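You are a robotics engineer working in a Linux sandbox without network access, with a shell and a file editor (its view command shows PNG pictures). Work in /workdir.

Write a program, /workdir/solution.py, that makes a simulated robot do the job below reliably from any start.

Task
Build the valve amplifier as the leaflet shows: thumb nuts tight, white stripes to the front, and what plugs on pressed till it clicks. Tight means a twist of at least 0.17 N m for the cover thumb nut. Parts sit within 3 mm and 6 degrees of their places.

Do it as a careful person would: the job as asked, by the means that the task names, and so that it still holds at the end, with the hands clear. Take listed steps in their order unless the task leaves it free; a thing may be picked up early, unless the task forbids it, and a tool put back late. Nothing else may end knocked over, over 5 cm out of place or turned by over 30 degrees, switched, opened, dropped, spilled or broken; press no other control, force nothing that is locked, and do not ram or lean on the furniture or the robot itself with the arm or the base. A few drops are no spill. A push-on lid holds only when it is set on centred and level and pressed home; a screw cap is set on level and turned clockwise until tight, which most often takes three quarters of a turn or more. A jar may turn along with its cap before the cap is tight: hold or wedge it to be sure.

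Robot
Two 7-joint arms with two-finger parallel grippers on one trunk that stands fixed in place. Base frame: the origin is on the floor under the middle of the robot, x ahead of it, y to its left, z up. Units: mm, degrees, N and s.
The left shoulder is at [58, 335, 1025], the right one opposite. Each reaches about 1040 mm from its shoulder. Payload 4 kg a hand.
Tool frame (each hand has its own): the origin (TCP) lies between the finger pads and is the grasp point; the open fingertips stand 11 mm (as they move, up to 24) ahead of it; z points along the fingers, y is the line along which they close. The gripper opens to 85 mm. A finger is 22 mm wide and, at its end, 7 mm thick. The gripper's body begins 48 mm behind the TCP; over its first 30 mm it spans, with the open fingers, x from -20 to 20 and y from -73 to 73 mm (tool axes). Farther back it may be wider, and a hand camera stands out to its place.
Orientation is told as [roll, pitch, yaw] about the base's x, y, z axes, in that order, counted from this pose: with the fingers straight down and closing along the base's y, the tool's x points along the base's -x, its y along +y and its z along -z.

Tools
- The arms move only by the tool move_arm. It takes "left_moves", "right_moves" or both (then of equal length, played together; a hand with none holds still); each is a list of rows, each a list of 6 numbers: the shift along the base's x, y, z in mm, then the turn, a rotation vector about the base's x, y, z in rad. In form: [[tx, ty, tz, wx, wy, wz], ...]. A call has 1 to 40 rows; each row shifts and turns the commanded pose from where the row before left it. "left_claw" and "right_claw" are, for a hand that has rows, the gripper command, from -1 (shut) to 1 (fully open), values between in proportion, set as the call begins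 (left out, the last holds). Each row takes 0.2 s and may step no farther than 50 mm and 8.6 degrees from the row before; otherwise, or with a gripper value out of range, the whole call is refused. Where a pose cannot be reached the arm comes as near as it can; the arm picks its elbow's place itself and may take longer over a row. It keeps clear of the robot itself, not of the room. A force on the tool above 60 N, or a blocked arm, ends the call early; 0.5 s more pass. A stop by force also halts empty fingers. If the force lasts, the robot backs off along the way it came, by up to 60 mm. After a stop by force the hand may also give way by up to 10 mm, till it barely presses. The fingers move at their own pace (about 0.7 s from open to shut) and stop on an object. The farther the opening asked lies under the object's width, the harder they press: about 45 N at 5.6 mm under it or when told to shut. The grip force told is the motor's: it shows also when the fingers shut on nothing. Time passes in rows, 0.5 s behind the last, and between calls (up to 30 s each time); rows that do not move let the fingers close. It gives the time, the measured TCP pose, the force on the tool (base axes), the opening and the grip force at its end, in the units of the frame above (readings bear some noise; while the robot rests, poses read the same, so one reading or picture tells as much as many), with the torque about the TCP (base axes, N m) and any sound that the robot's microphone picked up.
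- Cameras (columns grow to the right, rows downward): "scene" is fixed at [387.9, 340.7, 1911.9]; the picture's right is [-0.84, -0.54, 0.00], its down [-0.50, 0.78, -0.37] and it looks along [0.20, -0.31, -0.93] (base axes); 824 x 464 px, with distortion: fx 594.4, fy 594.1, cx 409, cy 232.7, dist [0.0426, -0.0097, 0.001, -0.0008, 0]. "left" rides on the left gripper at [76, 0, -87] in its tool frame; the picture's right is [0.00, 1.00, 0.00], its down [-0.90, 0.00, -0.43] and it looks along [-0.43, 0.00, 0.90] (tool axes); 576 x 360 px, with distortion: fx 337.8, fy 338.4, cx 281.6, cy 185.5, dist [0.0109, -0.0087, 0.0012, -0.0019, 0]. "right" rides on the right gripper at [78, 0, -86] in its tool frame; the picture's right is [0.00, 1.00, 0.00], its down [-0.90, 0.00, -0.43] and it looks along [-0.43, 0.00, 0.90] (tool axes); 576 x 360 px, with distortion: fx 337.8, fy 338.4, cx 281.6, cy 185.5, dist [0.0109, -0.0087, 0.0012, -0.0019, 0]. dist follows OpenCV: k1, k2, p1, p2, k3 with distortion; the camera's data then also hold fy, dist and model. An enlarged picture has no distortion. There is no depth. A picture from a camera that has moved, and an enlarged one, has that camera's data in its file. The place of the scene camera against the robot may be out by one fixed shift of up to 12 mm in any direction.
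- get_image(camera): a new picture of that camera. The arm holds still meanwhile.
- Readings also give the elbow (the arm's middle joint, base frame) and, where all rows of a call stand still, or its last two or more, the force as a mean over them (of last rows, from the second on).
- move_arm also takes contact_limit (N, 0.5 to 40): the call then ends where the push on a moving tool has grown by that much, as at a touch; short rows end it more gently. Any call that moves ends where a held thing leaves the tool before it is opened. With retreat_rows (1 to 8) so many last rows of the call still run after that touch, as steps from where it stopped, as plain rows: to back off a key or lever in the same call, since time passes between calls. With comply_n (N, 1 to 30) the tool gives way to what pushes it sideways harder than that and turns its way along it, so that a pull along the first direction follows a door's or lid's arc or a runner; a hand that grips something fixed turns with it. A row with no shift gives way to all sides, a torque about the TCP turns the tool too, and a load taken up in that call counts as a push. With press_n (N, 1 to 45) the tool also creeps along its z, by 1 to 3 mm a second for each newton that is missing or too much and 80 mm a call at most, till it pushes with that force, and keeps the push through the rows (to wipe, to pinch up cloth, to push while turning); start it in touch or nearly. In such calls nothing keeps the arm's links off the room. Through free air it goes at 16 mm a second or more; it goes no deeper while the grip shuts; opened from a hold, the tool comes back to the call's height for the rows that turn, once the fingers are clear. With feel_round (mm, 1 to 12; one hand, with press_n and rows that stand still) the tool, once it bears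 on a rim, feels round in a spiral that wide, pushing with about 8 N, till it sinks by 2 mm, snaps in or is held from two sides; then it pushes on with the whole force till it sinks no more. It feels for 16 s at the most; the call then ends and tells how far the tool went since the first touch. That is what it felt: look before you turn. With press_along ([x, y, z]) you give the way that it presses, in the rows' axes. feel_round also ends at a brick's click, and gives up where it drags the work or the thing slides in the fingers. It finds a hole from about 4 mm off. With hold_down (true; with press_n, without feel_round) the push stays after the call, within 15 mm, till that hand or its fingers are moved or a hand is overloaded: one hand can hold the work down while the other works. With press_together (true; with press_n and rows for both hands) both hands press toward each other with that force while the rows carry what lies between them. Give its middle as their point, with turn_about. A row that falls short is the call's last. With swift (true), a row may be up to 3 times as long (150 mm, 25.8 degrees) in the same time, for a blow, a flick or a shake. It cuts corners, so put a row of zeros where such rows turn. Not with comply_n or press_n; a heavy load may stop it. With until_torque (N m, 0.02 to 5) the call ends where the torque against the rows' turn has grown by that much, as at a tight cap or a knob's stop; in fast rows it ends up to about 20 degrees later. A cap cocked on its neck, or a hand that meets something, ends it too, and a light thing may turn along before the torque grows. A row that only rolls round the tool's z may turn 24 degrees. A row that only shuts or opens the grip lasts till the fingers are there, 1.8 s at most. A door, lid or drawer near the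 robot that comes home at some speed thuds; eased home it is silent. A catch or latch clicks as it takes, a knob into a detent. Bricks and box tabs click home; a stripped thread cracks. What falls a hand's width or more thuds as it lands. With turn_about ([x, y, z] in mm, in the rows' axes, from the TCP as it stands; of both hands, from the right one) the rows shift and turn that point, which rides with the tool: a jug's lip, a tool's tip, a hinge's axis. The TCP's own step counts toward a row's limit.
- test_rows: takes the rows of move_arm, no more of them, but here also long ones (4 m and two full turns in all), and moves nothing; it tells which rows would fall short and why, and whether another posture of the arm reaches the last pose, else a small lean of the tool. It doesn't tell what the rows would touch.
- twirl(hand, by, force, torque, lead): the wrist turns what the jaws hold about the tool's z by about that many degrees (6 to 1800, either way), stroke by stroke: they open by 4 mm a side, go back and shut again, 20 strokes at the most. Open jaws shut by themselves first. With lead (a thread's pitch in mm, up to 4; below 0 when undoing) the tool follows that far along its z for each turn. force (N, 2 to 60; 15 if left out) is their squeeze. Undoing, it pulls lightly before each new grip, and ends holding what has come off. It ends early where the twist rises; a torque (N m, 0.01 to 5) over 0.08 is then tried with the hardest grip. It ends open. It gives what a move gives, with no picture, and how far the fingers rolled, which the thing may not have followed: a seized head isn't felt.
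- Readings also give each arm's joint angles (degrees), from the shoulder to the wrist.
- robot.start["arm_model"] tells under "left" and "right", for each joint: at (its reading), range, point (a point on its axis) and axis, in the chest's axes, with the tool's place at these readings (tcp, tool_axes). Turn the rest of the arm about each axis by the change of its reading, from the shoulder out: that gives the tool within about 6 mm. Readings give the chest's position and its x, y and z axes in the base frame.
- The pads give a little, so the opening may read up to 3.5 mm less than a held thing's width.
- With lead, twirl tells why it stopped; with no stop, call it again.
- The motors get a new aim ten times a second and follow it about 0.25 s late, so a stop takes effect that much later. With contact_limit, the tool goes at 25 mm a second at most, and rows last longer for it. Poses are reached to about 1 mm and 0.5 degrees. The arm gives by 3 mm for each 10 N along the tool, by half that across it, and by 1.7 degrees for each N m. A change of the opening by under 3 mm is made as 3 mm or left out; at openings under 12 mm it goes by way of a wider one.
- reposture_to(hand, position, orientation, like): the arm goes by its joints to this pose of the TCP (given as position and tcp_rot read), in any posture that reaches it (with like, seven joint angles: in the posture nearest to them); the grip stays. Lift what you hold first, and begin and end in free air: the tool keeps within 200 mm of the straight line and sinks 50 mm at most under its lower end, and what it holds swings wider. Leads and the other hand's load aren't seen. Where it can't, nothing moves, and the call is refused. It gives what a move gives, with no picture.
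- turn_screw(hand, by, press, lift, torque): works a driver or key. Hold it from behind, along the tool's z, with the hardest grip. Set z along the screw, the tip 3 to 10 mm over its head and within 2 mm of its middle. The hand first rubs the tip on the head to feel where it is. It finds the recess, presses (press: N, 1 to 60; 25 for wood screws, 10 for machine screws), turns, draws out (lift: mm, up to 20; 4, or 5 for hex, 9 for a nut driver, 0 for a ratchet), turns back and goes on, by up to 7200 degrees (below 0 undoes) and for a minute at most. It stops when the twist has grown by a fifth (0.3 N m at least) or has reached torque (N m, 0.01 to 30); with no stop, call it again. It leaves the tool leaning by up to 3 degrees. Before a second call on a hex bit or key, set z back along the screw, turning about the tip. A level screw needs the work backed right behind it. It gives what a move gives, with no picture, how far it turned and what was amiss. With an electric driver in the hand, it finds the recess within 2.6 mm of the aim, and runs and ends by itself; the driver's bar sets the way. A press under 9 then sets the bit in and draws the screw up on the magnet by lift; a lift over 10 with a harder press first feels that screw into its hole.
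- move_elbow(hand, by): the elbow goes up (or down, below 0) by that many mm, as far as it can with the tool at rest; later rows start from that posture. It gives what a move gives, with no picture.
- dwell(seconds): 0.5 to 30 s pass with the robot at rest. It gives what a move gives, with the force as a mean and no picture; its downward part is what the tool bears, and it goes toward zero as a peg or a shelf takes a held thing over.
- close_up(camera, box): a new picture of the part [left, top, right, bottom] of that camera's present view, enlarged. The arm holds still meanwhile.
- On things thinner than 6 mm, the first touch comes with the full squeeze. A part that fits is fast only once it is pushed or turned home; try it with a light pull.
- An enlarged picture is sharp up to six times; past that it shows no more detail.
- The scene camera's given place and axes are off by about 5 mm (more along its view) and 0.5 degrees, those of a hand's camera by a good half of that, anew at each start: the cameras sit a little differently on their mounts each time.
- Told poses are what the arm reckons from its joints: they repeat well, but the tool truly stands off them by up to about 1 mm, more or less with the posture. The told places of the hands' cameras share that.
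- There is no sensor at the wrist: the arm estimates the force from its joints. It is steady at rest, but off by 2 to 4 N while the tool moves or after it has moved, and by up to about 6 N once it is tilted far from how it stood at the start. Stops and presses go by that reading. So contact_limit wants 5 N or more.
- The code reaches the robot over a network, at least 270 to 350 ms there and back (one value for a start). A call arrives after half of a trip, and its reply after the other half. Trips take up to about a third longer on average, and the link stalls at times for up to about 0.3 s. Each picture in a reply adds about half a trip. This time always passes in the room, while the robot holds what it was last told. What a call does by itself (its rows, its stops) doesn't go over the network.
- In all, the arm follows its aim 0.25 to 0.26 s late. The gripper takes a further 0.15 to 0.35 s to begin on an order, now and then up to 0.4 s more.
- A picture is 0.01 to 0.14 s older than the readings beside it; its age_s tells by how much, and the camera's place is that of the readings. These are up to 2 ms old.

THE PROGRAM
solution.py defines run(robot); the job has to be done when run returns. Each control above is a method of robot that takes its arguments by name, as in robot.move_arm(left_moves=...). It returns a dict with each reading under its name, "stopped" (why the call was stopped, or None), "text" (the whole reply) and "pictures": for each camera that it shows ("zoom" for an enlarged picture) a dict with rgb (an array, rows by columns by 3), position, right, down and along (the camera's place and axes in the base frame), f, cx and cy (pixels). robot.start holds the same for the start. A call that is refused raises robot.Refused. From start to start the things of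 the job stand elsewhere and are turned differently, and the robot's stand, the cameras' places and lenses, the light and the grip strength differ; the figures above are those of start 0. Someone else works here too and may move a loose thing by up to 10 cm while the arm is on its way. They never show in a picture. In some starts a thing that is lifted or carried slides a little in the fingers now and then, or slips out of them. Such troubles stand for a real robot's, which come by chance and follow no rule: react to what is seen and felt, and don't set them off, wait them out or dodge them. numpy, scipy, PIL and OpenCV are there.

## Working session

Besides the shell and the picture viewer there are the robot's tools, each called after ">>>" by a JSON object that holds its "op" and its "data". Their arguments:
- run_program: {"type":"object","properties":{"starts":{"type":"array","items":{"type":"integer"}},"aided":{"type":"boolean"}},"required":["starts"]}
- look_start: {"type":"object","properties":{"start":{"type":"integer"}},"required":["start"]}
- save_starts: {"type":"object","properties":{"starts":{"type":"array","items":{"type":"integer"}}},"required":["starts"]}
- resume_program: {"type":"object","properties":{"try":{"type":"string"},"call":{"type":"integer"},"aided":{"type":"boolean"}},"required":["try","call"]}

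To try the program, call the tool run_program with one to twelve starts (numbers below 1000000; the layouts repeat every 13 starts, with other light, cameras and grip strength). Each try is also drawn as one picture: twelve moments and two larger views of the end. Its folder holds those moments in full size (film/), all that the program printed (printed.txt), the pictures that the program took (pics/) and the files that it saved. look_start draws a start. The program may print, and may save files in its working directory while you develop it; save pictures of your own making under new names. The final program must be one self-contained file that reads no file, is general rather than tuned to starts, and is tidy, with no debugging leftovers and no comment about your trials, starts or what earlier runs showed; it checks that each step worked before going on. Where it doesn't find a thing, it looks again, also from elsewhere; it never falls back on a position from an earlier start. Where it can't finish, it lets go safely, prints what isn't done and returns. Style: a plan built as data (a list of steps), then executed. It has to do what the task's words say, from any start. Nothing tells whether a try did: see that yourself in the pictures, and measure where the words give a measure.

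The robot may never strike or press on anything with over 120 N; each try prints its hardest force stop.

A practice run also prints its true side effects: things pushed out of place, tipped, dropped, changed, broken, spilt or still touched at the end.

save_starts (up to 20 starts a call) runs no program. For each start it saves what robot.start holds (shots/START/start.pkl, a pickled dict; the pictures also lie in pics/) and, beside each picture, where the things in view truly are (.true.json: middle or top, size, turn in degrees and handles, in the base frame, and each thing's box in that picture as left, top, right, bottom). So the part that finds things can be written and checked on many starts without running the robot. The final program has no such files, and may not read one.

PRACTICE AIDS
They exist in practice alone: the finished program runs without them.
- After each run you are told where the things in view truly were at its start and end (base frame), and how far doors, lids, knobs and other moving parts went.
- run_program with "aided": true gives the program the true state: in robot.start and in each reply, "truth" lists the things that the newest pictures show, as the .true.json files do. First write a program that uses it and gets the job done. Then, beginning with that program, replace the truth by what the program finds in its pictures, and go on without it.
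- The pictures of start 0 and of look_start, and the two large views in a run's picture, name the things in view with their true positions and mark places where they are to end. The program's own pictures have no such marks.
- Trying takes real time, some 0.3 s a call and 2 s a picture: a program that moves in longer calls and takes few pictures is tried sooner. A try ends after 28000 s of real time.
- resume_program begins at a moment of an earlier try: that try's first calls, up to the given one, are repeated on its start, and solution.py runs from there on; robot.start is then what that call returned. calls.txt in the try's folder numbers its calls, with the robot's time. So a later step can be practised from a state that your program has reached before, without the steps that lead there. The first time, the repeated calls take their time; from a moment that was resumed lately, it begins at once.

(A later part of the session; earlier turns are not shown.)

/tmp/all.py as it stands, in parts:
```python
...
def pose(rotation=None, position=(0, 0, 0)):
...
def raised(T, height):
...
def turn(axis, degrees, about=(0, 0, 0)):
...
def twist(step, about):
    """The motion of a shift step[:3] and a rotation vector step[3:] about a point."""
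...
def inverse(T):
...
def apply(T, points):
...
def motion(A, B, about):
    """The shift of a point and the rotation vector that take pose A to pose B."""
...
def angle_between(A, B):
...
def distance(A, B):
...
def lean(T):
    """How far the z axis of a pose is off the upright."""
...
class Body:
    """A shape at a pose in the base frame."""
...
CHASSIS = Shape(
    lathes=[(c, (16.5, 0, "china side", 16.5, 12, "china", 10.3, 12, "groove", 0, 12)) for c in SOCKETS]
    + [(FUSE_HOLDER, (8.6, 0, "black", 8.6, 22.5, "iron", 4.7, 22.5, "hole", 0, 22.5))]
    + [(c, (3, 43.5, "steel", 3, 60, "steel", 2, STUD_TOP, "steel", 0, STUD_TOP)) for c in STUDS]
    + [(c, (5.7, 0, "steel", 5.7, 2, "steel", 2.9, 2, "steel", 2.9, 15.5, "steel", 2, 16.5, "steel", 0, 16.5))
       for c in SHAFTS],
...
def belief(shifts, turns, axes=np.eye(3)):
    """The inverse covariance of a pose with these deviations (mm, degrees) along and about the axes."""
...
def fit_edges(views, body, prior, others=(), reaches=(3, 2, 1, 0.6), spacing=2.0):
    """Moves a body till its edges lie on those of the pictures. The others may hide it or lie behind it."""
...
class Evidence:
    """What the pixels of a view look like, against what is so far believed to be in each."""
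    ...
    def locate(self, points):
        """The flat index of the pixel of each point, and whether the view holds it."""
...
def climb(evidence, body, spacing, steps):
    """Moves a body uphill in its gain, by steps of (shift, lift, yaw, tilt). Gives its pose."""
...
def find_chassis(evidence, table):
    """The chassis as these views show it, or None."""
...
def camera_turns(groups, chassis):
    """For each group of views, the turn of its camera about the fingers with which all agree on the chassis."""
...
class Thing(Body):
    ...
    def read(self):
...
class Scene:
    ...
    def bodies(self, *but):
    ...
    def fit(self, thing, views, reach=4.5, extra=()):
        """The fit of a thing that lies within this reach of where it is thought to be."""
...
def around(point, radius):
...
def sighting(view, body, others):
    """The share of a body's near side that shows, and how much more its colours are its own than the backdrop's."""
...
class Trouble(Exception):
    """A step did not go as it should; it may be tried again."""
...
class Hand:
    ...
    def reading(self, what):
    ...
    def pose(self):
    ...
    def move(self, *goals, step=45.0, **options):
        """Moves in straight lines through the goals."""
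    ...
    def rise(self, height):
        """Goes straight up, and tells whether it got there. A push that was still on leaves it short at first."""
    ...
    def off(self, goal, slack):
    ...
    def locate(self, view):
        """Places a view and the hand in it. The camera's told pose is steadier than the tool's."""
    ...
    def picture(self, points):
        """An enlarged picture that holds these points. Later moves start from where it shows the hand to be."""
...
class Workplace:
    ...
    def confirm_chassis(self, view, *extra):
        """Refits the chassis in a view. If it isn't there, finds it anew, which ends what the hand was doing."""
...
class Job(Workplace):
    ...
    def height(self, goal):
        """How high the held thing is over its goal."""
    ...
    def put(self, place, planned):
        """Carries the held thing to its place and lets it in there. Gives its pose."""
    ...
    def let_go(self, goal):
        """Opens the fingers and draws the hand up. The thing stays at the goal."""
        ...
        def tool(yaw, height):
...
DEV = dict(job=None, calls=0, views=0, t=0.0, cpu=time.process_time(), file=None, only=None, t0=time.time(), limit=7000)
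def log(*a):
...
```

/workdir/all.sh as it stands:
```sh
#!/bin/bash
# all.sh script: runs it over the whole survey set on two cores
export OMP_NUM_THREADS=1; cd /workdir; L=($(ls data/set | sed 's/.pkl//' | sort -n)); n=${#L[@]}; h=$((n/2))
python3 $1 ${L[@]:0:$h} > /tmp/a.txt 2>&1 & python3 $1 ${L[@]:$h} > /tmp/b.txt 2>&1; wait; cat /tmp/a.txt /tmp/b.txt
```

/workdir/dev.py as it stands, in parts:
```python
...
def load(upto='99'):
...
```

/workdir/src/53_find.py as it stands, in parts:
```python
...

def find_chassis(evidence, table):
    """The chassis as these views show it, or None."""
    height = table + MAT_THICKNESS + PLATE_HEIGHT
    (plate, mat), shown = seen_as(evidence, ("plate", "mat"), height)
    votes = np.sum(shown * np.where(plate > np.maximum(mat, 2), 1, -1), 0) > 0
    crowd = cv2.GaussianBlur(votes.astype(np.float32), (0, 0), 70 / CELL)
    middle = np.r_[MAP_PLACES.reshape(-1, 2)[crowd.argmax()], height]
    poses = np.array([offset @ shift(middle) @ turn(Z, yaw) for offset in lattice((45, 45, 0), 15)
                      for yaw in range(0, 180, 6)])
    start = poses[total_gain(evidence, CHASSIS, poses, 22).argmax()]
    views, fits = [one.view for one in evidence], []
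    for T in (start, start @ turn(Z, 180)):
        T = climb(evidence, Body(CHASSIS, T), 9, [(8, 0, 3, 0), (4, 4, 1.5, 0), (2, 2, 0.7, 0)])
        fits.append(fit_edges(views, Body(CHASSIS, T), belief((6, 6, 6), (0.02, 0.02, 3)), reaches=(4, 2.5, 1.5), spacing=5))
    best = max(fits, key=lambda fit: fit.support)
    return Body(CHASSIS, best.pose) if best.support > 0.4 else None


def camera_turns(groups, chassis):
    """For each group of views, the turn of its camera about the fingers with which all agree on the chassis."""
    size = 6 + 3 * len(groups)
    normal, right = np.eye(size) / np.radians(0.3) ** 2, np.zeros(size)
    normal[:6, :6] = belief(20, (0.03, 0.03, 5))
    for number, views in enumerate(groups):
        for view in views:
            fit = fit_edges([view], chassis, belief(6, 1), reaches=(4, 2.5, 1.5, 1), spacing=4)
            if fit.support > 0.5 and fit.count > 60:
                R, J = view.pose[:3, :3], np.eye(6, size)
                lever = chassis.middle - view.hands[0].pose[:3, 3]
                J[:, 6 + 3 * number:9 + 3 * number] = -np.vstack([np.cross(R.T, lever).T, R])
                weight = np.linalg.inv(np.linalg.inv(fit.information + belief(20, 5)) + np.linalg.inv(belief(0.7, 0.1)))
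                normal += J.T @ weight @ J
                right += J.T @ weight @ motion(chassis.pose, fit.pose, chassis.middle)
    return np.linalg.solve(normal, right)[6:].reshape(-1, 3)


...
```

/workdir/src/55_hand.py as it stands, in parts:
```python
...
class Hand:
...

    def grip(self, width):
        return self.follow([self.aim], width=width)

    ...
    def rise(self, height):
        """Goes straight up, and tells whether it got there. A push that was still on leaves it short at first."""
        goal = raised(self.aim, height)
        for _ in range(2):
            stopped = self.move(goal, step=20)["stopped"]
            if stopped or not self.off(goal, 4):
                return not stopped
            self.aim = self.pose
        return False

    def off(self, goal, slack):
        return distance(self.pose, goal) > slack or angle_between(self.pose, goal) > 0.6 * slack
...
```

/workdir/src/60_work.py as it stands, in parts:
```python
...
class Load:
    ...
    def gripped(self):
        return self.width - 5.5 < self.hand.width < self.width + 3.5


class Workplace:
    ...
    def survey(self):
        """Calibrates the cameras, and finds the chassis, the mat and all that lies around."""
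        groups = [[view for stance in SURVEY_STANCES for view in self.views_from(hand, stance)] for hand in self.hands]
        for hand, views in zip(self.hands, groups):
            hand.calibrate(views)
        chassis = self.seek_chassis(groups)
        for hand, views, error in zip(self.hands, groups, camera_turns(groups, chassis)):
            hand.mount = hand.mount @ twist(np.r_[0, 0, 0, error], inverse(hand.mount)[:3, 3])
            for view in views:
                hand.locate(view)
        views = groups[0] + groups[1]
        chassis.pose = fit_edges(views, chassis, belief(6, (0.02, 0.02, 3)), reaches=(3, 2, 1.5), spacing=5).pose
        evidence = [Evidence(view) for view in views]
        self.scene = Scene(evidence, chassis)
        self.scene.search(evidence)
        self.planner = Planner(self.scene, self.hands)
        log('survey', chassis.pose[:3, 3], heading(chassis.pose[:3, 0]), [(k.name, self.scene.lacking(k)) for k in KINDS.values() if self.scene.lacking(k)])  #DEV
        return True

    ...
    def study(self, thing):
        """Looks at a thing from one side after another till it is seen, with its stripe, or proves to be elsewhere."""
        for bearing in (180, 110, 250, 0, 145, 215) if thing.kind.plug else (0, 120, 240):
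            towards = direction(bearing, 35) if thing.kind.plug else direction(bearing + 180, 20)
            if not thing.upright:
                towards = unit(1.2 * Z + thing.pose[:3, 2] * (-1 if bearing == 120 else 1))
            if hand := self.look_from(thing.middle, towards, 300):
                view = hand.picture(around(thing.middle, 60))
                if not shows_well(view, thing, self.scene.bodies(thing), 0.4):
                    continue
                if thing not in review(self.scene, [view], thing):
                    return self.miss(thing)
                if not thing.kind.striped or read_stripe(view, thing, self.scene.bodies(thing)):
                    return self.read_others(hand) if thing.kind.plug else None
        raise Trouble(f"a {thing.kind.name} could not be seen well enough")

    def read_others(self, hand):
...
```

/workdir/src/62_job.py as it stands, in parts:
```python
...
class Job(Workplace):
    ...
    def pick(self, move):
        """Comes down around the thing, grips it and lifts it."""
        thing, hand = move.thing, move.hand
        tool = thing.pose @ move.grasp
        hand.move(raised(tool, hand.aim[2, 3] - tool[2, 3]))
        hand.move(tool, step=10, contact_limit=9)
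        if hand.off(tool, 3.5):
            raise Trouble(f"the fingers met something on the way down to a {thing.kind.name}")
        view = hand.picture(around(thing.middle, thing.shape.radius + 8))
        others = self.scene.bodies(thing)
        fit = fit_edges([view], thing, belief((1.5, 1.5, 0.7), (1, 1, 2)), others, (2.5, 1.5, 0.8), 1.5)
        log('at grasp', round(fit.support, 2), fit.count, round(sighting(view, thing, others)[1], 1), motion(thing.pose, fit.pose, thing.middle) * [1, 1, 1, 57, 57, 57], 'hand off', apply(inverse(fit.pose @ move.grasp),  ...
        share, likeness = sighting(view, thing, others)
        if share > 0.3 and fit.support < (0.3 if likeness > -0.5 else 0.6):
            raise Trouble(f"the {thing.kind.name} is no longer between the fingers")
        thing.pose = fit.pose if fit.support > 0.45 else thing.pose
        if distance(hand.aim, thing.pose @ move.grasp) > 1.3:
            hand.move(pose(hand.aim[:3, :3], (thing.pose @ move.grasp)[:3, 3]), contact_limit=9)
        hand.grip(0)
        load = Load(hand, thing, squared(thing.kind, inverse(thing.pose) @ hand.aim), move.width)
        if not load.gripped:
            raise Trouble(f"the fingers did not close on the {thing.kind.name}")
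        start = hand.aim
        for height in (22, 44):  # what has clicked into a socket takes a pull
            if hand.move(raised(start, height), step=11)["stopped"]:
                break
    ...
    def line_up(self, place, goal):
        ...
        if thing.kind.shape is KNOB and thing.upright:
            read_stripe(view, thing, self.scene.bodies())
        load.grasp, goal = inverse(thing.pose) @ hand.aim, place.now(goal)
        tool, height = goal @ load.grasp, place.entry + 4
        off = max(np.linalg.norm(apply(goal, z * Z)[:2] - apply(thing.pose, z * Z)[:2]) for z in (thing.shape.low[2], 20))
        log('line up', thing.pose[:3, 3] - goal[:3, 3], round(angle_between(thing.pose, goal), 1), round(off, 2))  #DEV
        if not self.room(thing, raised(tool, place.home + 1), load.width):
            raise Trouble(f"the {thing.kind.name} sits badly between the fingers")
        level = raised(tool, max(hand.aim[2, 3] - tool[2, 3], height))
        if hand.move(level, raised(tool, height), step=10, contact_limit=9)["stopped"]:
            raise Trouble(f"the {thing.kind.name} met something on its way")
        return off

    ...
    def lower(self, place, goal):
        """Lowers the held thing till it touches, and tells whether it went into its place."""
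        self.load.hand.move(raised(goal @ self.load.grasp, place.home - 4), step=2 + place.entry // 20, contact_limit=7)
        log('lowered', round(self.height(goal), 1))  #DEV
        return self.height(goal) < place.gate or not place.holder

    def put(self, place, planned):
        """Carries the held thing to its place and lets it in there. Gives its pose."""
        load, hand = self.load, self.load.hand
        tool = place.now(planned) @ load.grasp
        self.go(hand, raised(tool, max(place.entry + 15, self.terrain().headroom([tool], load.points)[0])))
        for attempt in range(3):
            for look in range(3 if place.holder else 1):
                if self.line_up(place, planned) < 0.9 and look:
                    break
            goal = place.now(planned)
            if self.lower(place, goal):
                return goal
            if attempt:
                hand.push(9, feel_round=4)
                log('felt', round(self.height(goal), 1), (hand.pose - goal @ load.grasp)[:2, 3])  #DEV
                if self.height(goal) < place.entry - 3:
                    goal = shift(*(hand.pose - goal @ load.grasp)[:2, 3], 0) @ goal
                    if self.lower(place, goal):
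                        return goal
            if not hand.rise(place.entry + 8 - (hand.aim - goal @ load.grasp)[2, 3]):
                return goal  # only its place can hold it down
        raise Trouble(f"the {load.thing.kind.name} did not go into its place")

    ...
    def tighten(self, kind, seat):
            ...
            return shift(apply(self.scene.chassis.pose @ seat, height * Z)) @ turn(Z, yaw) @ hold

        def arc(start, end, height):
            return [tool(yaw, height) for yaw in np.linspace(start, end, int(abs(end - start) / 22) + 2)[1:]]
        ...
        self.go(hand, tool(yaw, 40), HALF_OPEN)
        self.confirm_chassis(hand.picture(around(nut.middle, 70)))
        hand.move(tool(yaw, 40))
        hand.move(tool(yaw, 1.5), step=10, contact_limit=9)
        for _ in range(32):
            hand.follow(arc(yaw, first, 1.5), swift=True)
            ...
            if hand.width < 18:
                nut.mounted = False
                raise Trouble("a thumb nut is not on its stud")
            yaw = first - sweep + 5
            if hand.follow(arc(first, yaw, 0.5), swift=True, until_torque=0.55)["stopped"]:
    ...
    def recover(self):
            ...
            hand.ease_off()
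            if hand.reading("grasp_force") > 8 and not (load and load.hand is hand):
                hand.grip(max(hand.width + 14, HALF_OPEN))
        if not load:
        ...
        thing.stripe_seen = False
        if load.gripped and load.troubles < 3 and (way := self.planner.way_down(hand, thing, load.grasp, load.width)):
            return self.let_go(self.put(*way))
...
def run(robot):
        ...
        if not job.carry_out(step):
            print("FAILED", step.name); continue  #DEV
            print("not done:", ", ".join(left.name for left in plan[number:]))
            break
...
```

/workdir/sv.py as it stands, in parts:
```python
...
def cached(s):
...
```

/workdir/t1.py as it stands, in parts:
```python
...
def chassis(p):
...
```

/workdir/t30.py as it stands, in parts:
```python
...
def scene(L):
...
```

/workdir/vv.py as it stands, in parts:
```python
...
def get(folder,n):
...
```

View /workdir/view/vv.png

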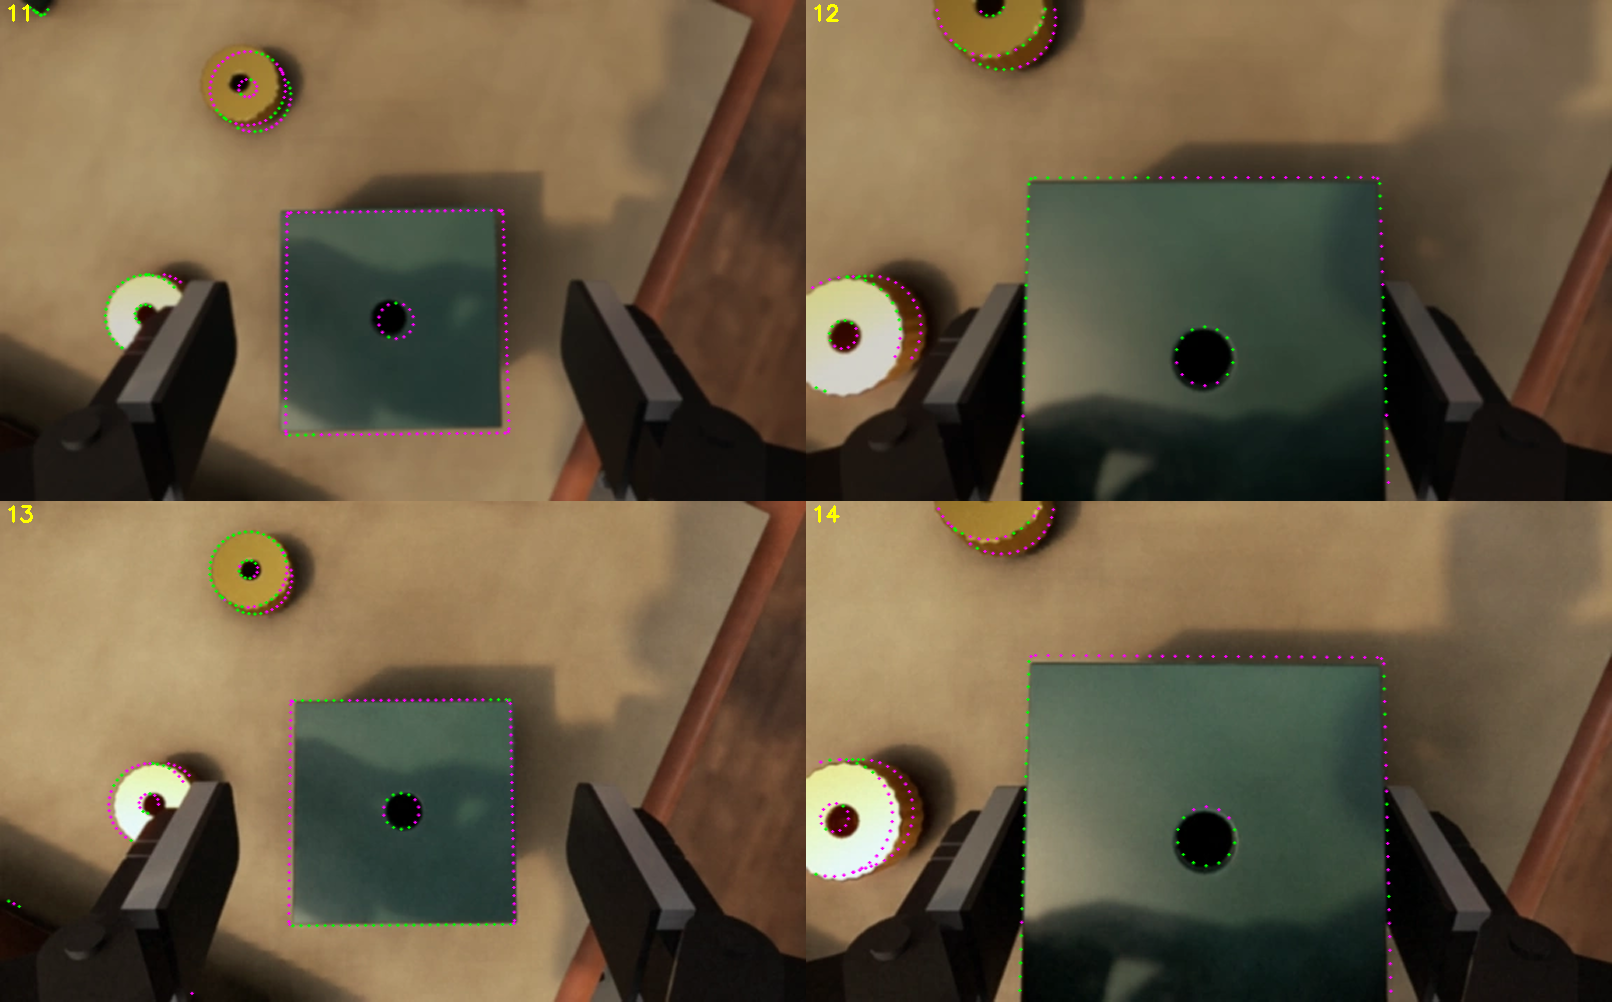

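```bash
cd /workdir; cat > ed.py <<'E'
def sub(f,a,b,n=1):
    import glob
    f=glob.glob(f'/workdir/src/{f}*')[0]
    s=open(f).read(); assert s.count(a)>=1,(f,a); assert n==0 or s.count(a)==n,(f,a,s.count(a)); open(f,'w').write(s.replace(a,b))
def between(f,a,b,new):
    import glob
    f=glob.glob(f'/workdir/src/{f}*')[0]
    s=open(f).read(); i=s.index(a); j=s.index(b,i); open(f,'w').write(s[:i]+new+s[j:])
E
python3 - <<'E'
from ed import *
sub('60',"self.width - 5.5 < self.hand.width < self.width + 3.5","abs(self.hand.width - self.width) < 5.5")
sub('55','''    def grip(self, width):''','''    def creep(self, goal, step=10):
        """Moves gently, and tells whether it got there. The force reading wavers, so a touch must come twice."""
        return any(not self.move(goal, step=step, contact_limit=9)["stopped"] for _ in range(2)) or not self.off(goal, 3.5)

    def grip(self, width):''')
sub('62','''        hand.move(tool, step=10, contact_limit=9)
        if hand.off(tool, 3.5):
''','''        if not hand.creep(tool) or hand.off(tool, 4.5):
''')
sub('62',"hand.move(pose(hand.aim[:3, :3], (thing.pose @ move.grasp)[:3, 3]), contact_limit=9)","hand.creep(pose(hand.aim[:3, :3], (thing.pose @ move.grasp)[:3, 3]))")
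sub('62','''        level = raised(tool, max(hand.aim[2, 3] - tool[2, 3], height))
        if hand.move(level, raised(tool, height), step=10, contact_limit=9)["stopped"]:
''','''        level = raised(tool, max(hand.aim[2, 3] - tool[2, 3], height))
        if not hand.creep(level, raised(tool, height)):
''')
sub('55','''    def creep(self, goal, step=10):
        """Moves gently, and tells whether it got there. The force reading wavers, so a touch must come twice."""
        return any(not self.move(goal, step=step, contact_limit=9)["stopped"] for _ in range(2)) or not self.off(goal, 3.5)
''','''    def creep(self, *goals):
        """Moves gently, and tells whether it got through. The force reading wavers, so a touch must come twice."""
        touched = all(self.move(*way, step=10, contact_limit=9)["stopped"] for way in (goals, goals[-1:]))
        return not self.off(goals[-1], 3.5 if touched else 6)
''')
sub('62',"if not hand.creep(tool) or hand.off(tool, 4.5):","if not hand.creep(tool):")
between('62',"        self.load.hand.move(raised(goal @ self.load.grasp, place.home - 4)","    def put(",'''        for _ in range(2):
            self.load.hand.move(raised(goal @ self.load.grasp, place.home - 4), step=2 + place.entry // 20, contact_limit=7)
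            log('lowered', round(self.height(goal), 1))  #DEV
            if self.height(goal) < place.gate:
                return True
        return not place.holder

''')
sub('62','''        self.confirm_chassis(hand.picture(around(nut.middle, 70)))
        hand.move(tool(yaw, 40))
        hand.move(tool(yaw, 1.5), step=10, contact_limit=9)
''','''        view = hand.picture(around(nut.middle, 70))
        self.confirm_chassis(view)
        if sighting(view, nut, self.scene.bodies(nut))[1] < 0:
            nut.mounted = False
            raise Trouble("a thumb nut is not on its stud")
        hand.move(tool(yaw, 40))
        hand.creep(tool(yaw, 1.5))
''')
sub('62','''                nut.mounted = False
                raise Trouble("a thumb nut is not on its stud")
            yaw =''','''                raise Trouble("the fingers did not close on a thumb nut")
            yaw =''')
sub('62','''            if hand.reading("grasp_force") > 8 and not (load and load.hand is hand):
''','''            if hand.reading("grasp_force") > 8 and not (load and load.hand is hand):
''')
sub('62','''        if load.gripped and load.troubles < 3 and''','''        if load.gripped and not hand.rise(20):
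            return self.let_go(hand.pose @ inverse(load.grasp))
        if load.gripped and load.troubles < 3 and''')
sub('60','''        raise Trouble(f"a {thing.kind.name} could not be seen well enough")
''','''                blank += 1
        if blank < 2 or thing.kind.plug or not thing.upright:
            raise Trouble(f"a {thing.kind.name} could not be seen well enough")
        thing.pose = thing.overturned  # a knob with no stripe on top stands on its head
''')
sub('60','''        for bearing in (180, 110, 250, 0, 145, 215) if''','''        blank = 0
        for bearing in (180, 110, 250, 0, 145, 215) if''')
sub('60','''            if not thing.upright:
                towards''','''            if thing.lying:
                towards''')
sub('60',"if not thing.kind.striped or read_stripe","if not thing.kind.striped or lean(thing.pose) > 145 or read_stripe")
sub('62','''            print("FAILED", step.name); continue  #DEV
''','''            print("FAILED", step.name); DEV['failed'] = DEV.get('failed', 0) + 1  #DEV
            if DEV['failed'] < 2: continue  #DEV
''')
E
cat t46.py; cat sv.py | head -30
```

```text
from sv import *
for s in sys.argv[1:]:
    t0=time.time(); V,E,S=replay(s)
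    print(s,'L',int(s)%13,round(time.time()-t0),check(S.things,truth(int(s)%13)),[(k.name,S.lacking(k)) for k in KINDS.values() if S.lacking(k)],flush=True)
    cv2.imwrite(f'/tmp/map{s}.png',np.dstack([S.foreign*255,(S.off_mat<0)*200,(S.range<220)*120]).astype('u1')[::-2,::-2])
# replays the survey of a run from its dev pictures
import vv,sys,glob,time,os; from vv import *
NAMES={'transformer cover':'cover','rectifier valve':'rectifier','filter capacitor':'capacitor','cover thumb nut':'thumb nut','pointer knob':'knob'}
def truth(L):
    f=f'data/truth{L}.pkl'
    if not os.path.exists(f): pickle.dump(dev.truths(dev.survey(L)),open(f,'wb'))
    return pickle.load(open(f,'rb'))
def survey_views(folder,rebalance=True):
    cp=pickle.load(open(sorted(glob.glob(folder+'/cp*.pkl'),key=lambda s:int(s.split('cp')[-1][:-4]))[0],'rb'))
    V=[]
    for k in (0,1):
        told,mount,bal=cp['hands'][k][:3]; vs=[]
        for n in range(1+4*k,5+4*k):
            v=get(folder,n)[0]; tool=v.told@inverse(told); v.pose=tool@mount; v.hands=[Body(v.hands[0].shape,tool)]; vs.append(v)
        if rebalance: bal=colour_balance(vs)
        for v in vs: v.rgb=v.rgb*bal; v.bal=bal
        V+=vs
    return V,Body(CHASSIS,cp['chassis'])
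def check(found,tr):
    msg=[]
    for t in tr:
        n=NAMES.get(t['name'],t['name'])
        if n not in KINDS: continue
        c=[f for f in found if f.kind.name==n]; d=[np.linalg.norm(f.middle-t['centre']) for f in c]
        if not c or min(d)>6 or abs(lean(c[np.argmin(d)].pose)-t['tilt'])>15: msg.append(f"MISS {n} {np.round(t['centre']).astype(int)} T{t['tilt']:.0f} d={min(d,default=0):.0f}"+(f" T{lean(c[np.argmin(d)].pose):.0f}" if c else ''))
    return msg
def draw(V,things,name='sv'):
    out=[]
    for v in V:
        im=np.clip(v.rgb,0,255).astype('u1').copy()
```

```bash
cd /workdir; sed -n 30,80p sv.py; export OMP_NUM_THREADS=1; (python3 sv.py runs/020_start143 | cut -c1-300; cp view/sv.png view/sv143.png)
```

```text
        im=np.clip(v.rgb,0,255).astype('u1').copy()
        for t in things:
            if not v.holds(t): continue
            o=Outline(v,t,[x for x in things if x is not t],1.5)
            for p in o.at(t.pose)[1] if len(o.local)>1 else []: cv2.circle(im,tuple((p*16).astype(int)),6,(0,255,0),-1,cv2.LINE_AA,4)
            p=v.project(t.middle)
            if t.kind.name!='ring' and v.shows(p): cv2.putText(im,t.kind.name[:3],tuple((p+[-12,-16]).astype(int)),0,.4,(0,255,255),1,cv2.LINE_AA)
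        out.append(im)
    dev.save(name,out,3)
def cached(s):
    D,ch=pickle.load(open(f'data/set/{s}.pkl','rb')); V=[]
    for jpg,T,f,c,tool in D:
        v=View.__new__(View); v.rgb=cv2.imdecode(jpg,cv2.IMREAD_COLOR).astype('f4'); v.pose=T; v.f=f; v.centre=c; v.size=np.array(v.rgb.shape[1::-1]); v.softer={}; v.hands=[Body(gripper(42),tool)]; v.bal=np.ones(3); V.append(v)
    return V,Body(CHASSIS,ch)
def replay(folder):
    V,ch=survey_views(folder) if '/' in folder else cached(folder); E=[Evidence(v) for v in V]; S=Scene(E,ch); S.search(E); return V,E,S
if __name__=='__main__':
    for folder in sys.argv[1:]:
        t0=time.time(); V,E,S=replay(folder); s=int(folder.split('start')[-1])
        print(s,'L',s%13,round(time.time()-t0),V[0].bal.round(2).tolist(),V[4].bal.round(2).tolist(),check(S.things,truth(s%13)),[(k.name,S.lacking(k)) for k in KINDS.values() if S.lacking(k)],flush=True)
    draw(V,S.things)
    m=np.dstack([S.foreign*255,(S.off_mat<0)*200,(S.range<220)*120]).astype('u1')[::-1,::-1]; cv2.imwrite('view/map.png',m)
143 L 0 79 [0.8199999928474426, 0.8100000023841858, 0.7599999904632568] [0.8500000238418579, 0.8299999833106995, 0.8199999928474426] ['MISS cover [ 790 -295  785] T0 d=8 T0', 'MISS cover [ 750 -380  785] T0 d=95 T0', 'MISS thumb nut [ 690 -285  768] T0 d=10 T177', 'MISS fuse carrier [ 815 -387  770]
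```

View /workdir/view/sv143.png

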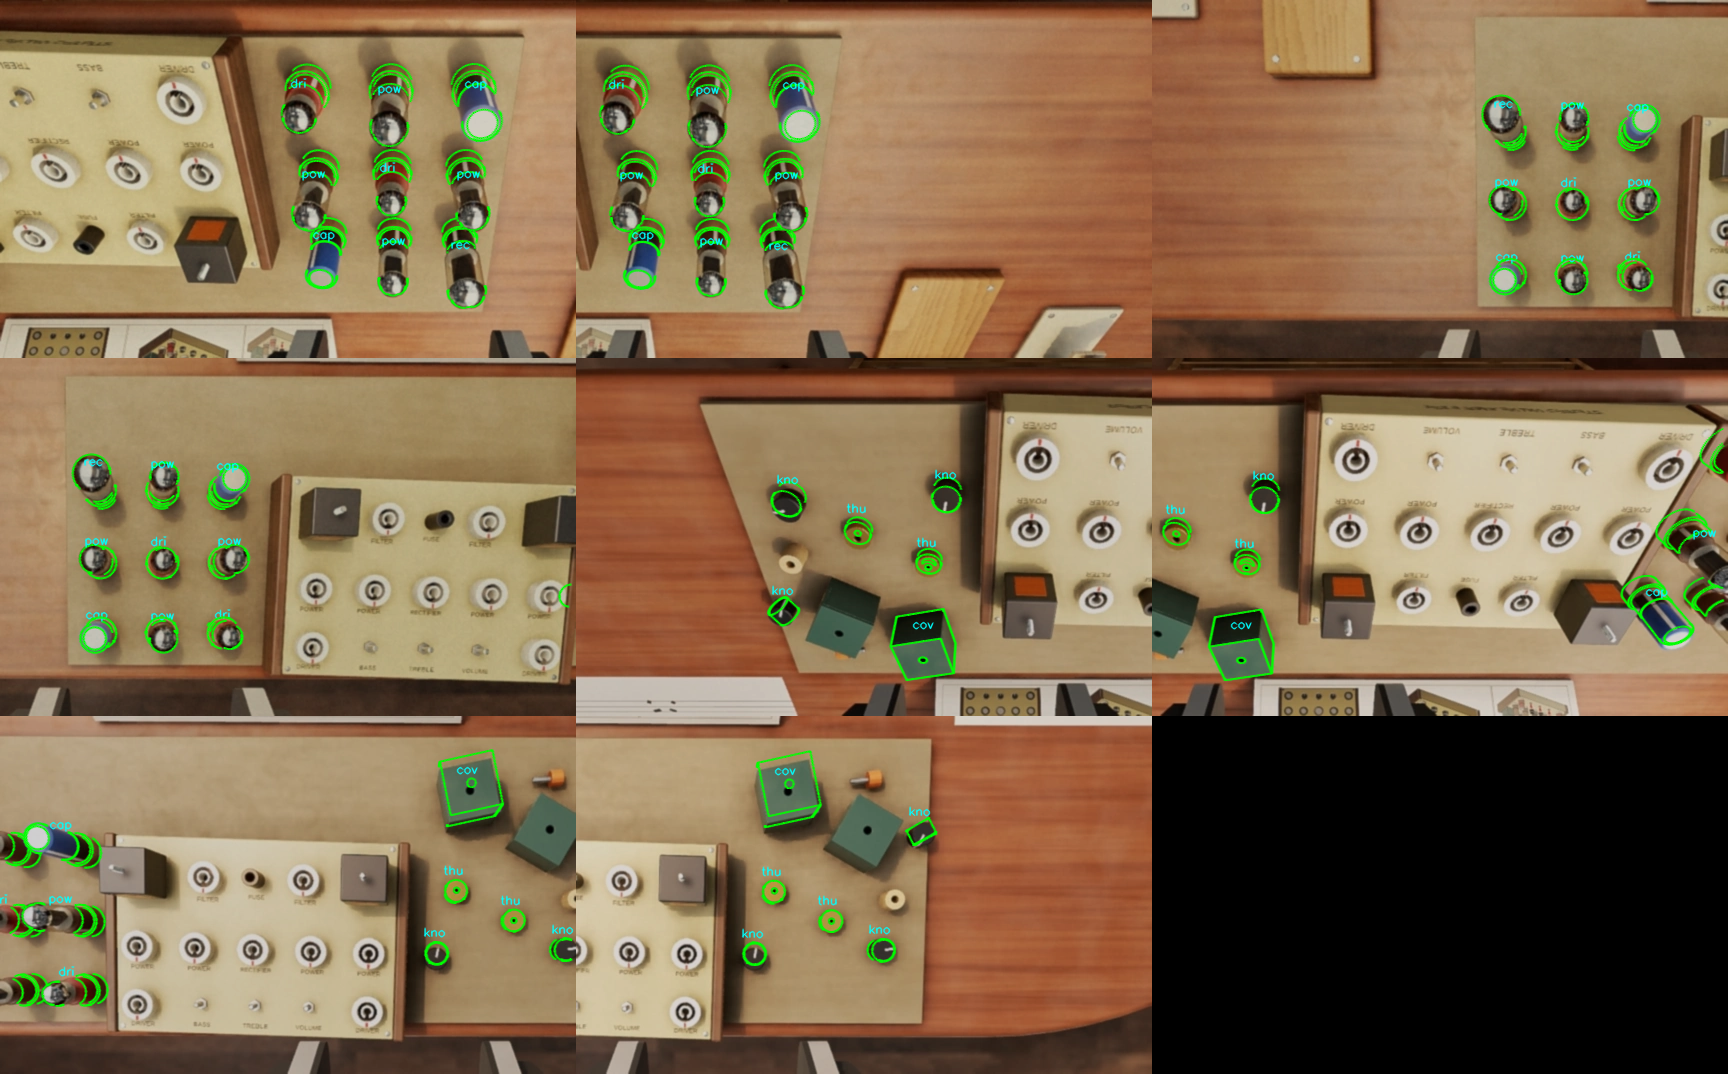

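```bash
cd /workdir; cat > t52.py <<'E'
from sv import *
for s in sys.argv[1:]:
    V,ch=cached(s); print(s,ch.pose[:3,3])
    for v in V:
        f=fit_edges([v],ch,belief(6,1),reaches=(4,2.5,1.5,1),spacing=4)
        g=fit_edges([v],ch,belief((8,8,0.01),(0.01,0.01,0.5)),reaches=(8,4,2.5,1.5,1),spacing=4)
        print('   ',round(f.support,2),f.count,motion(ch.pose,f.pose,ch.middle)*[1,1,1,57,57,57],'|',round(g.support,2),g.count,motion(ch.pose,g.pose,ch.middle)*[1,1,1,57,57,57])
    print(np.degrees(camera_turns([V[:4],V[4:]],ch))*10)
E
OMP_NUM_THREADS=1 python3 t52.py 143 145 144; cat mkset.py
```

```text
143 [633.4 -67.2 809.9]
    0.8 734 [-0.4 -0.1  0.6 -0.   0.2 -0.1] | 0.8 733 [-0.1 -0.4  0.  -0.   0.  -0. ]
    0.91 42 [ 2.2 -2.1  2.5  0.  -0.1 -0.1] | 0.91 42 [ 4.3 -3.   0.   0.  -0.  -0. ]
    0.89 260 [-0.1  0.1  2.7 -1.9 -0.2  0. ] | 0.71 206 [-0.3  0.6 -0.  -0.   0.  -0.1]
    0.84 1041 [-0.   0.6  0.3  0.1 -0.  -0. ] | 0.84 1041 [-0.   0.5  0.   0.  -0.  -0. ]
    0.83 559 [ 5.  -0.5  1.7  0.4 -0.7 -0. ] | 0.78 513 [ 6.9 -0.4  0.  -0.  -0.  -0. ]
    0.82 1184 [ 4.4 -0.5  2.2  0.1 -0.5  0. ] | 0.8 1140 [ 5.8  0.2  0.   0.  -0.   0.2]
    0.91 1138 [ 0.2  0.1 -0.  -0.1  0.3  0. ] | 0.92 1139 [ 0.1  0.1 -0.  -0.   0.  -0. ]
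    0.93 524 [ 0.3 -0.   0.4  0.4  0.4 -0. ] | 0.94 525 [ 0.2 -0.  -0.   0.   0.  -0. ]
[[ 0.1  1.1 -3. ]
 [ 3.7  0.9 -3. ]]
145 [700.9 -20.6 812.2]
    0.78 968 [-0.5  0.1  0.2  0.   0.  -0. ] | 0.78 967 [-0.3 -0.   0.  -0.  -0.  -0.1]
    0.87 292 [ 1.5 -0.5  1.8 -1.8 -0.3  0. ] | 0.74 264 [-0.6  0.2 -0.  -0.   0.  -0.1]
    0.93 362 [-0.4 -0.2  0.4 -0.2  0.3 -0.2] | 0.91 408 [-0.3 -0.1 -0.  -0.   0.  -0.1]
    0.88 1210 [-0.1 -0.3 -0.  -0.  -0.  -0. ] | 0.88 1208 [-0.1 -0.3  0.  -0.  -0.  -0. ]
    0.84 404 [ 0.2  1.2 -4.2  0.3 -0.1 -0. ] | 0.88 419 [-3.   0.3 -0.   0.   0.  -0. ]
    0.87 1157 [-1.4  0.7 -2.7  0.1  0.1  0. ] | 0.83 1105 [-3.2 -0.9 -0.  -0.   0.  -0. ]
    0.9 1179 [ 0.6  1.  -2.1 -0.  -0.   0. ] | 0.89 1155 [ 0.3  0.1 -0.  -0.  -0.   0. ]
    0.91 396 [ 0.5  1.  -0.4  0.6  0.2  0.1] | 0.9 409 [ 0.5  0.9 -0.   0.   0.  -0. ]
[[ 0.2 -0.3  1.2]
 [-1.6 -0.4  1.4]]
144 [700.5 -19.7 811.6]
    0.84 1027 [-0.3  0.1 -0.1  0.   0.  -0. ] | 0.84 1026 [-0.4  0.2 -0.   0.   0.  -0. ]
    0.92 320 [-0.2  0.1  3.2 -1.6 -0.1 -0. ] | 0.79 292 [-0.5  0.2  0.  -0.   0.  -0.1]
    0.94 351 [-0.1 -0.3  0.  -0.2  0.1 -0.1] | 0.94 400 [-0.2 -0.2 -0.  -0.   0.  -0.1]
    0.9 1240 [ 0.1 -0.4 -0.3 -0.1  0.1 -0.1] | 0.9 1237 [ 0.  -0.3 -0.  -0.   0.  -0. ]
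    0.85 417 [ 1.1  0.2 -0.9  0.2 -0.2 -0. ] | 0.87 431 [ 0.1 -0.1 -0.   0.  -0.  -0. ]
    0.86 1154 [-0.3 -0.   0.1  0.1 -0.1  0. ] | 0.86 1149 [-0.2  0.1  0.   0.  -0.  -0. ]
    0.91 1183 [ 0.2  0.3 -0.  -0.   0.1  0. ] | 0.91 1181 [ 0.2  0.2 -0.  -0.   0.   0. ]
    0.91 425 [0.1 0.1 0.9 0.5 0.3 0.1] | 0.92 432 [ 0.2  0.  -0.   0.   0.   0. ]
[[-0.   0.  -0.1]
 [ 0.1 -0.  -0.1]]
# caches balanced, aligned survey views: data/set/START.pkl
import sys,os,glob,pickle,cv2,numpy as np
os.makedirs('data/set',exist_ok=True)
def put(s,V,ch):
    pickle.dump(([(cv2.imencode('.webp',np.clip(v.rgb,0,255).astype('u1'),[cv2.IMWRITE_WEBP_QUALITY,97])[1],v.pose,v.f,v.centre,v.hands[0].pose) for v in V],ch.pose),open(f'data/set/{s}.pkl','wb'))
if sys.argv[1]=='old':
    from t18 import *
    for L in range(13):
        VV,V,ch,tr=aligned(L); put(104+L,V,ch)
else:
    from sv import *
    for folder in sys.argv[1:]:
        try: put(int(folder.split('start')[-1]),*survey_views(folder))
        except Exception as e: print(folder,repr(e))
```

```bash
cd /workdir; python3 - <<'E'
from ed import *
sub('53',"fit = fit_edges([view], chassis, belief(6, 1), reaches=(4, 2.5, 1.5, 1), spacing=4)","level = fit_edges([view], chassis, belief((8, 8, 0.1), (0.01, 0.01, 0.5)), reaches=(10, 7, 4), spacing=8)\n            fit = fit_edges([view], Body(CHASSIS, level.pose), belief(6, 1), reaches=(2.5, 1.5, 1), spacing=4)")
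between('60',"        for hand, views, error in zip(self.hands, groups, camera_turns","        evidence = [",'''        views = groups[0] + groups[1]
        for _ in range(2):
            for hand, group, error in zip(self.hands, groups, camera_turns(groups, chassis)):
                hand.mount = hand.mount @ twist(np.r_[0, 0, 0, error], inverse(hand.mount)[:3, 3])
                for view in group:
                    hand.locate(view)
            chassis.pose = fit_edges(views, chassis, belief(6, (0.02, 0.02, 3)), reaches=(5, 3, 2, 1.5), spacing=5).pose
''')
E
cat > t53.py <<'E'
from sv import *
import mkset_
rng=np.random.default_rng(1)
def turnby(views,e):
    for v in views: v.pose=v.pose@twist(np.r_[0,0,0,e],apply(inverse(v.pose),v.hands[0].pose[:3,3]))
def align(V,ch):
    out=[]
    for _ in range(2):
        E=camera_turns([V[:4],V[4:]],ch); out.append(np.degrees(E).ravel())
        for g,e in zip((V[:4],V[4:]),E): turnby(g,e)
        ch.pose=fit_edges(V,ch,belief(6,(0.02,0.02,3)),reaches=(5,3,2,1.5),spacing=5).pose
    return out
np.set_printoptions(precision=2)
for s in sys.argv[1:]:
    V,ch=cached(s); o=align(V,ch); ref=[v.pose for v in V]; mkset_.put(s,V,ch) if abs(o[0]).max()>0.1 else None
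    errs=[]
    for k in range(2):
        for v,T in zip(V,ref): v.pose=T
        for g in (V[:4],V[4:]): turnby(g,np.radians(rng.normal(0,0.4,3)))
        c=find_chassis([Evidence(v) for v in V],750)
        if c is None: errs.append(None); continue
        align(V,c); errs.append((round(max(angle_between(v.pose,T) for v,T in zip(V,ref)),2),round(distance(c.pose,ch.pose),1)))
    print(s,abs(o[0]).max().round(2),abs(o[1]).max().round(2),errs,flush=True)
E
head -5 mkset.py > mkset_.py; time ./all.sh t53.py
```

```text
1 0.02 0.0 [(np.float64(0.0), np.float64(0.0)), (np.float64(0.0), np.float64(0.0))]
4 0.02 0.0 [(np.float64(0.0), np.float64(0.0)), (np.float64(0.01), np.float64(0.0))]
14 0.04 0.0 [(np.float64(0.01), np.float64(0.0)), None]
104 0.01 0.0 [(np.float64(0.0), np.float64(0.0)), (np.float64(0.0), np.float64(0.0))]
105 0.01 0.0 [(np.float64(0.0), np.float64(0.0)), (np.float64(0.0), np.float64(0.0))]
106 0.01 0.0 [(np.float64(0.0), np.float64(0.0)), (np.float64(0.01), np.float64(0.0))]
107 0.02 0.0 [(np.float64(0.01), np.float64(0.0)), (np.float64(0.0), np.float64(0.0))]
108 0.02 0.0 [(np.float64(0.0), np.float64(0.0)), (np.float64(0.01), np.float64(0.0))]
109 0.26 0.02 [(np.float64(0.0), np.float64(0.0)), (np.float64(0.0), np.float64(0.0))]
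110 0.02 0.0 [(np.float64(0.0), np.float64(0.0)), (np.float64(0.0), np.float64(0.0))]
111 0.04 0.0 [None, (np.float64(0.0), np.float64(0.0))]
112 0.02 0.0 [(np.float64(0.0), np.float64(0.0)), (np.float64(0.0), np.float64(0.0))]
113 0.02 0.0 [(np.float64(0.0), np.float64(0.0)), (np.float64(0.0), np.float64(0.0))]
114 0.01 0.0 [None, (np.float64(0.0), np.float64(0.0))]
115 0.01 0.0 [(np.float64(0.0), np.float64(0.0)), (np.float64(0.0), np.float64(0.0))]
116 0.02 0.0 [(np.float64(0.0), np.float64(0.0)), (np.float64(0.0), np.float64(0.0))]
130 0.02 0.0 [(np.float64(0.01), np.float64(0.0)), (np.float64(0.0), np.float64(0.0))]
131 0.03 0.0 [(np.float64(0.0), np.float64(0.0)), (np.float64(0.01), np.float64(0.0))]
132 0.22 0.01 [(np.float64(0.01), np.float64(0.0)), (np.float64(0.01), np.float64(0.0))]
133 0.02 0.0 [(np.float64(0.0), np.float64(0.0)), (np.float64(0.01), np.float64(0.0))]
143 0.39 0.04 [(np.float64(0.01), np.float64(0.0)), (np.float64(0.02), np.float64(0.0))]
144 0.03 0.0 [(np.float64(0.0), np.float64(0.0)), (np.float64(0.0), np.float64(0.0))]
145 0.16 0.01 [(np.float64(0.01), np.float64(0.0)), (np.float64(0.01), np.float64(0.0))]
146 0.02 0.0 [None, (np.float64(0.0), np.float64(0.0))]
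147 0.02 0.0 [(np.float64(0.0), np.float64(0.0)), (np.float64(0.01), np.float64(0.0))]
148 0.3 0.01 [(np.float64(0.0), np.float64(0.0)), (np.float64(0.0), np.float64(0.0))]
149 0.02 0.0 [(np.float64(0.0), np.float64(0.0)), (np.float64(0.0), np.float64(0.0))]
real	1m57.163s
user	3m42.950s
sys	0m1.684s
```

```bash
cd /workdir; python3 - <<'E'
from ed import *
between('53',"    views, fits = [one.view for one in evidence], []","def camera_turns",'''    views, options = [one.view for one in evidence], []
    for T in (start, start @ turn(Z, 180)):
        T = climb(evidence, Body(CHASSIS, T), 9, [(8, 0, 3, 0), (4, 4, 1.5, 0), (2, 2, 0.7, 0)])
        chassis = Body(CHASSIS, fit_chassis(views, T))
        fits = [fit_alone(view, chassis) for view in views]
        options.append((sum(fit.count * (fit.support - 0.5) for fit in fits), chassis))
    merit, chassis = max(options, key=lambda option: option[0])
    return chassis if merit > 50 else None


''')
sub('53','''def find_chassis(evidence, table):''','''def fit_chassis(views, T):
    return fit_edges(views, Body(CHASSIS, T), belief(6, (0.02, 0.02, 3)), reaches=(5, 3, 2, 1.5), spacing=5).pose


def fit_alone(view, chassis):
    """The fit of the chassis in one view, whose camera may be out of true."""
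    level = fit_edges([view], chassis, belief((8, 8, 0.1), (0.01, 0.01, 0.5)), reaches=(10, 7, 4), spacing=8)
    return fit_edges([view], Body(CHASSIS, level.pose), belief(6, 1), reaches=(2.5, 1.5, 1), spacing=4)


def find_chassis(evidence, table):''')
between('53',"            level = fit_edges([view], chassis, belief((8, 8, 0.1), (0.01, 0.01, 0.5)), reaches=(10, 7, 4), spacing=8)\n            fit =","            if fit.support > 0.5 and fit.count > 60","            fit = fit_alone(view, chassis)\n")
sub('60',"chassis.pose = fit_edges(views, chassis, belief(6, (0.02, 0.02, 3)), reaches=(5, 3, 2, 1.5), spacing=5).pose","chassis.pose = fit_chassis(views, chassis.pose)")
sub('53',"    merit, chassis = max(options","    log('chassis merits', [round(o[0]) for o in options])  #DEV\n    merit, chassis = max(options")
E
time ./all.sh t53.py | sed 's/np.float64//g' | awk '/merits/ {printf "%s %s ", $(NF-1), $NF; next} {print}'
```

```text
[-297, 2241] [-200, 2232] 1 0.02 0.0 [((0.0), (0.0)), ((0.0), (0.0))]
[-191, 2302] [-210, 2001] 4 0.02 0.0 [((0.0), (0.0)), ((0.01), (0.0))]
[-349, 1670] [-344, 2288] 14 0.04 0.0 [((0.01), (0.0)), ((0.0), (0.0))]
[-266, 1624] [-68, 1621] 104 0.01 0.0 [((0.0), (0.0)), ((0.0), (0.0))]
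[-213, 2086] [-301, 2098] 105 0.01 0.0 [((0.0), (0.0)), ((0.0), (0.0))]
[-176, 2241] [-186, 2238] 106 0.01 0.0 [((0.0), (0.0)), ((0.01), (0.0))]
[-217, 1869] [-322, 1839] 107 0.02 0.0 [((0.0), (0.0)), ((0.01), (0.0))]
[-238, 2144] [-194, 2145] 108 0.02 0.0 [((0.0), (0.0)), ((0.01), (0.0))]
[-157, 2175] [-254, 2180] 109 0.0 0.0 [((0.0), (0.0)), ((0.0), (0.0))]
[-169, 1814] [-199, 1830] 110 0.02 0.0 [((0.0), (0.0)), ((0.01), (0.0))]
[-353, 997] [-166, 2211] 111 0.04 0.0 [((0.02), (0.1)), ((0.0), (0.0))]
[1879, -121] [1884, -95] 112 0.02 0.0 [((0.0), (0.0)), ((0.0), (0.0))]
[-179, 2187] [-172, 2199] 113 0.02 0.0 [((0.0), (0.0)), ((0.0), (0.0))]
[1776, -293] [1779, -217] 114 0.01 0.0 [((0.0), (0.0)), ((0.0), (0.0))]
[-196, 2221] [-239, 2219] 115 0.01 0.0 [((0.0), (0.0)), ((0.0), (0.0))]
[-274, 2025] [-246, 2022] 116 0.02 0.0 [((0.0), (0.0)), ((0.0), (0.0))]
[-191, 1675] [-275, 1983] 130 0.02 0.0 [((0.01), (0.0)), ((0.0), (0.0))]
[-227, 2200] [-300, 2233] 131 0.03 0.0 [((0.0), (0.0)), ((0.01), (0.0))]
[-142, 2406] [-135, 2405] 132 0.0 0.0 [((0.0), (0.0)), ((0.0), (0.0))]
[-247, 2200] [-253, 2199] 133 0.02 0.0 [((0.0), (0.0)), ((0.01), (0.0))]
[-167, 1996] [-164, 1988] 143 0.0 0.0 [((0.01), (0.0)), ((0.02), (0.0))]
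[-279, 2381] [-204, 2375] 144 0.03 0.0 [((0.0), (0.0)), ((0.0), (0.0))]
[-288, 2239] [-210, 2233] 145 0.0 0.0 [((0.01), (0.0)), ((0.01), (0.0))]
[-366, 778] [-300, 1793] 146 0.02 0.0 [((0.21), (13.9)), ((0.0), (0.0))]
[-274, 2299] [-349, 2295] 147 0.02 0.0 [((0.0), (0.0)), ((0.01), (0.0))]
[-189, 2274] [-203, 2266] 148 0.0 0.0 [((0.01), (0.0)), ((0.0), (0.0))]
[-294, 2020] [-322, 1418] 149 0.02 0.0 [((0.0), (0.0)), ((0.0), (0.0))]
real	2m48.142s
user	5m20.209s
sys	0m1.898s
```

```bash
cd /workdir; time ./all.sh t46.py | cut -c1-220
```

```text
1 L 1 26 [] []
4 L 4 46 [] []
14 L 1 32 [] []
104 L 0 21 [] []
105 L 1 21 [] []
106 L 2 30 [] []
107 L 3 20 [] []
108 L 4 26 [] []
109 L 5 26 [] []
110 L 6 30 [] []
111 L 7 26 [] []
112 L 8 22 [] []
113 L 9 22 [] []
114 L 10 21 [] []
115 L 11 16 [] []
116 L 12 21 [] [('ring', 1)]
130 L 0 62 [] []
131 L 1 33 [] []
132 L 2 38 [] []
133 L 3 35 [] []
143 L 0 82 ['MISS fuse carrier [ 815 -387  770] T90 d=7 T89'] []
144 L 1 23 [] []
145 L 2 49 [] []
146 L 3 21 [] []
147 L 4 42 [] []
148 L 5 22 [] []
149 L 6 30 [] []
real	8m13.:00s
user	13m50.700s
sys	0m0.534s
```

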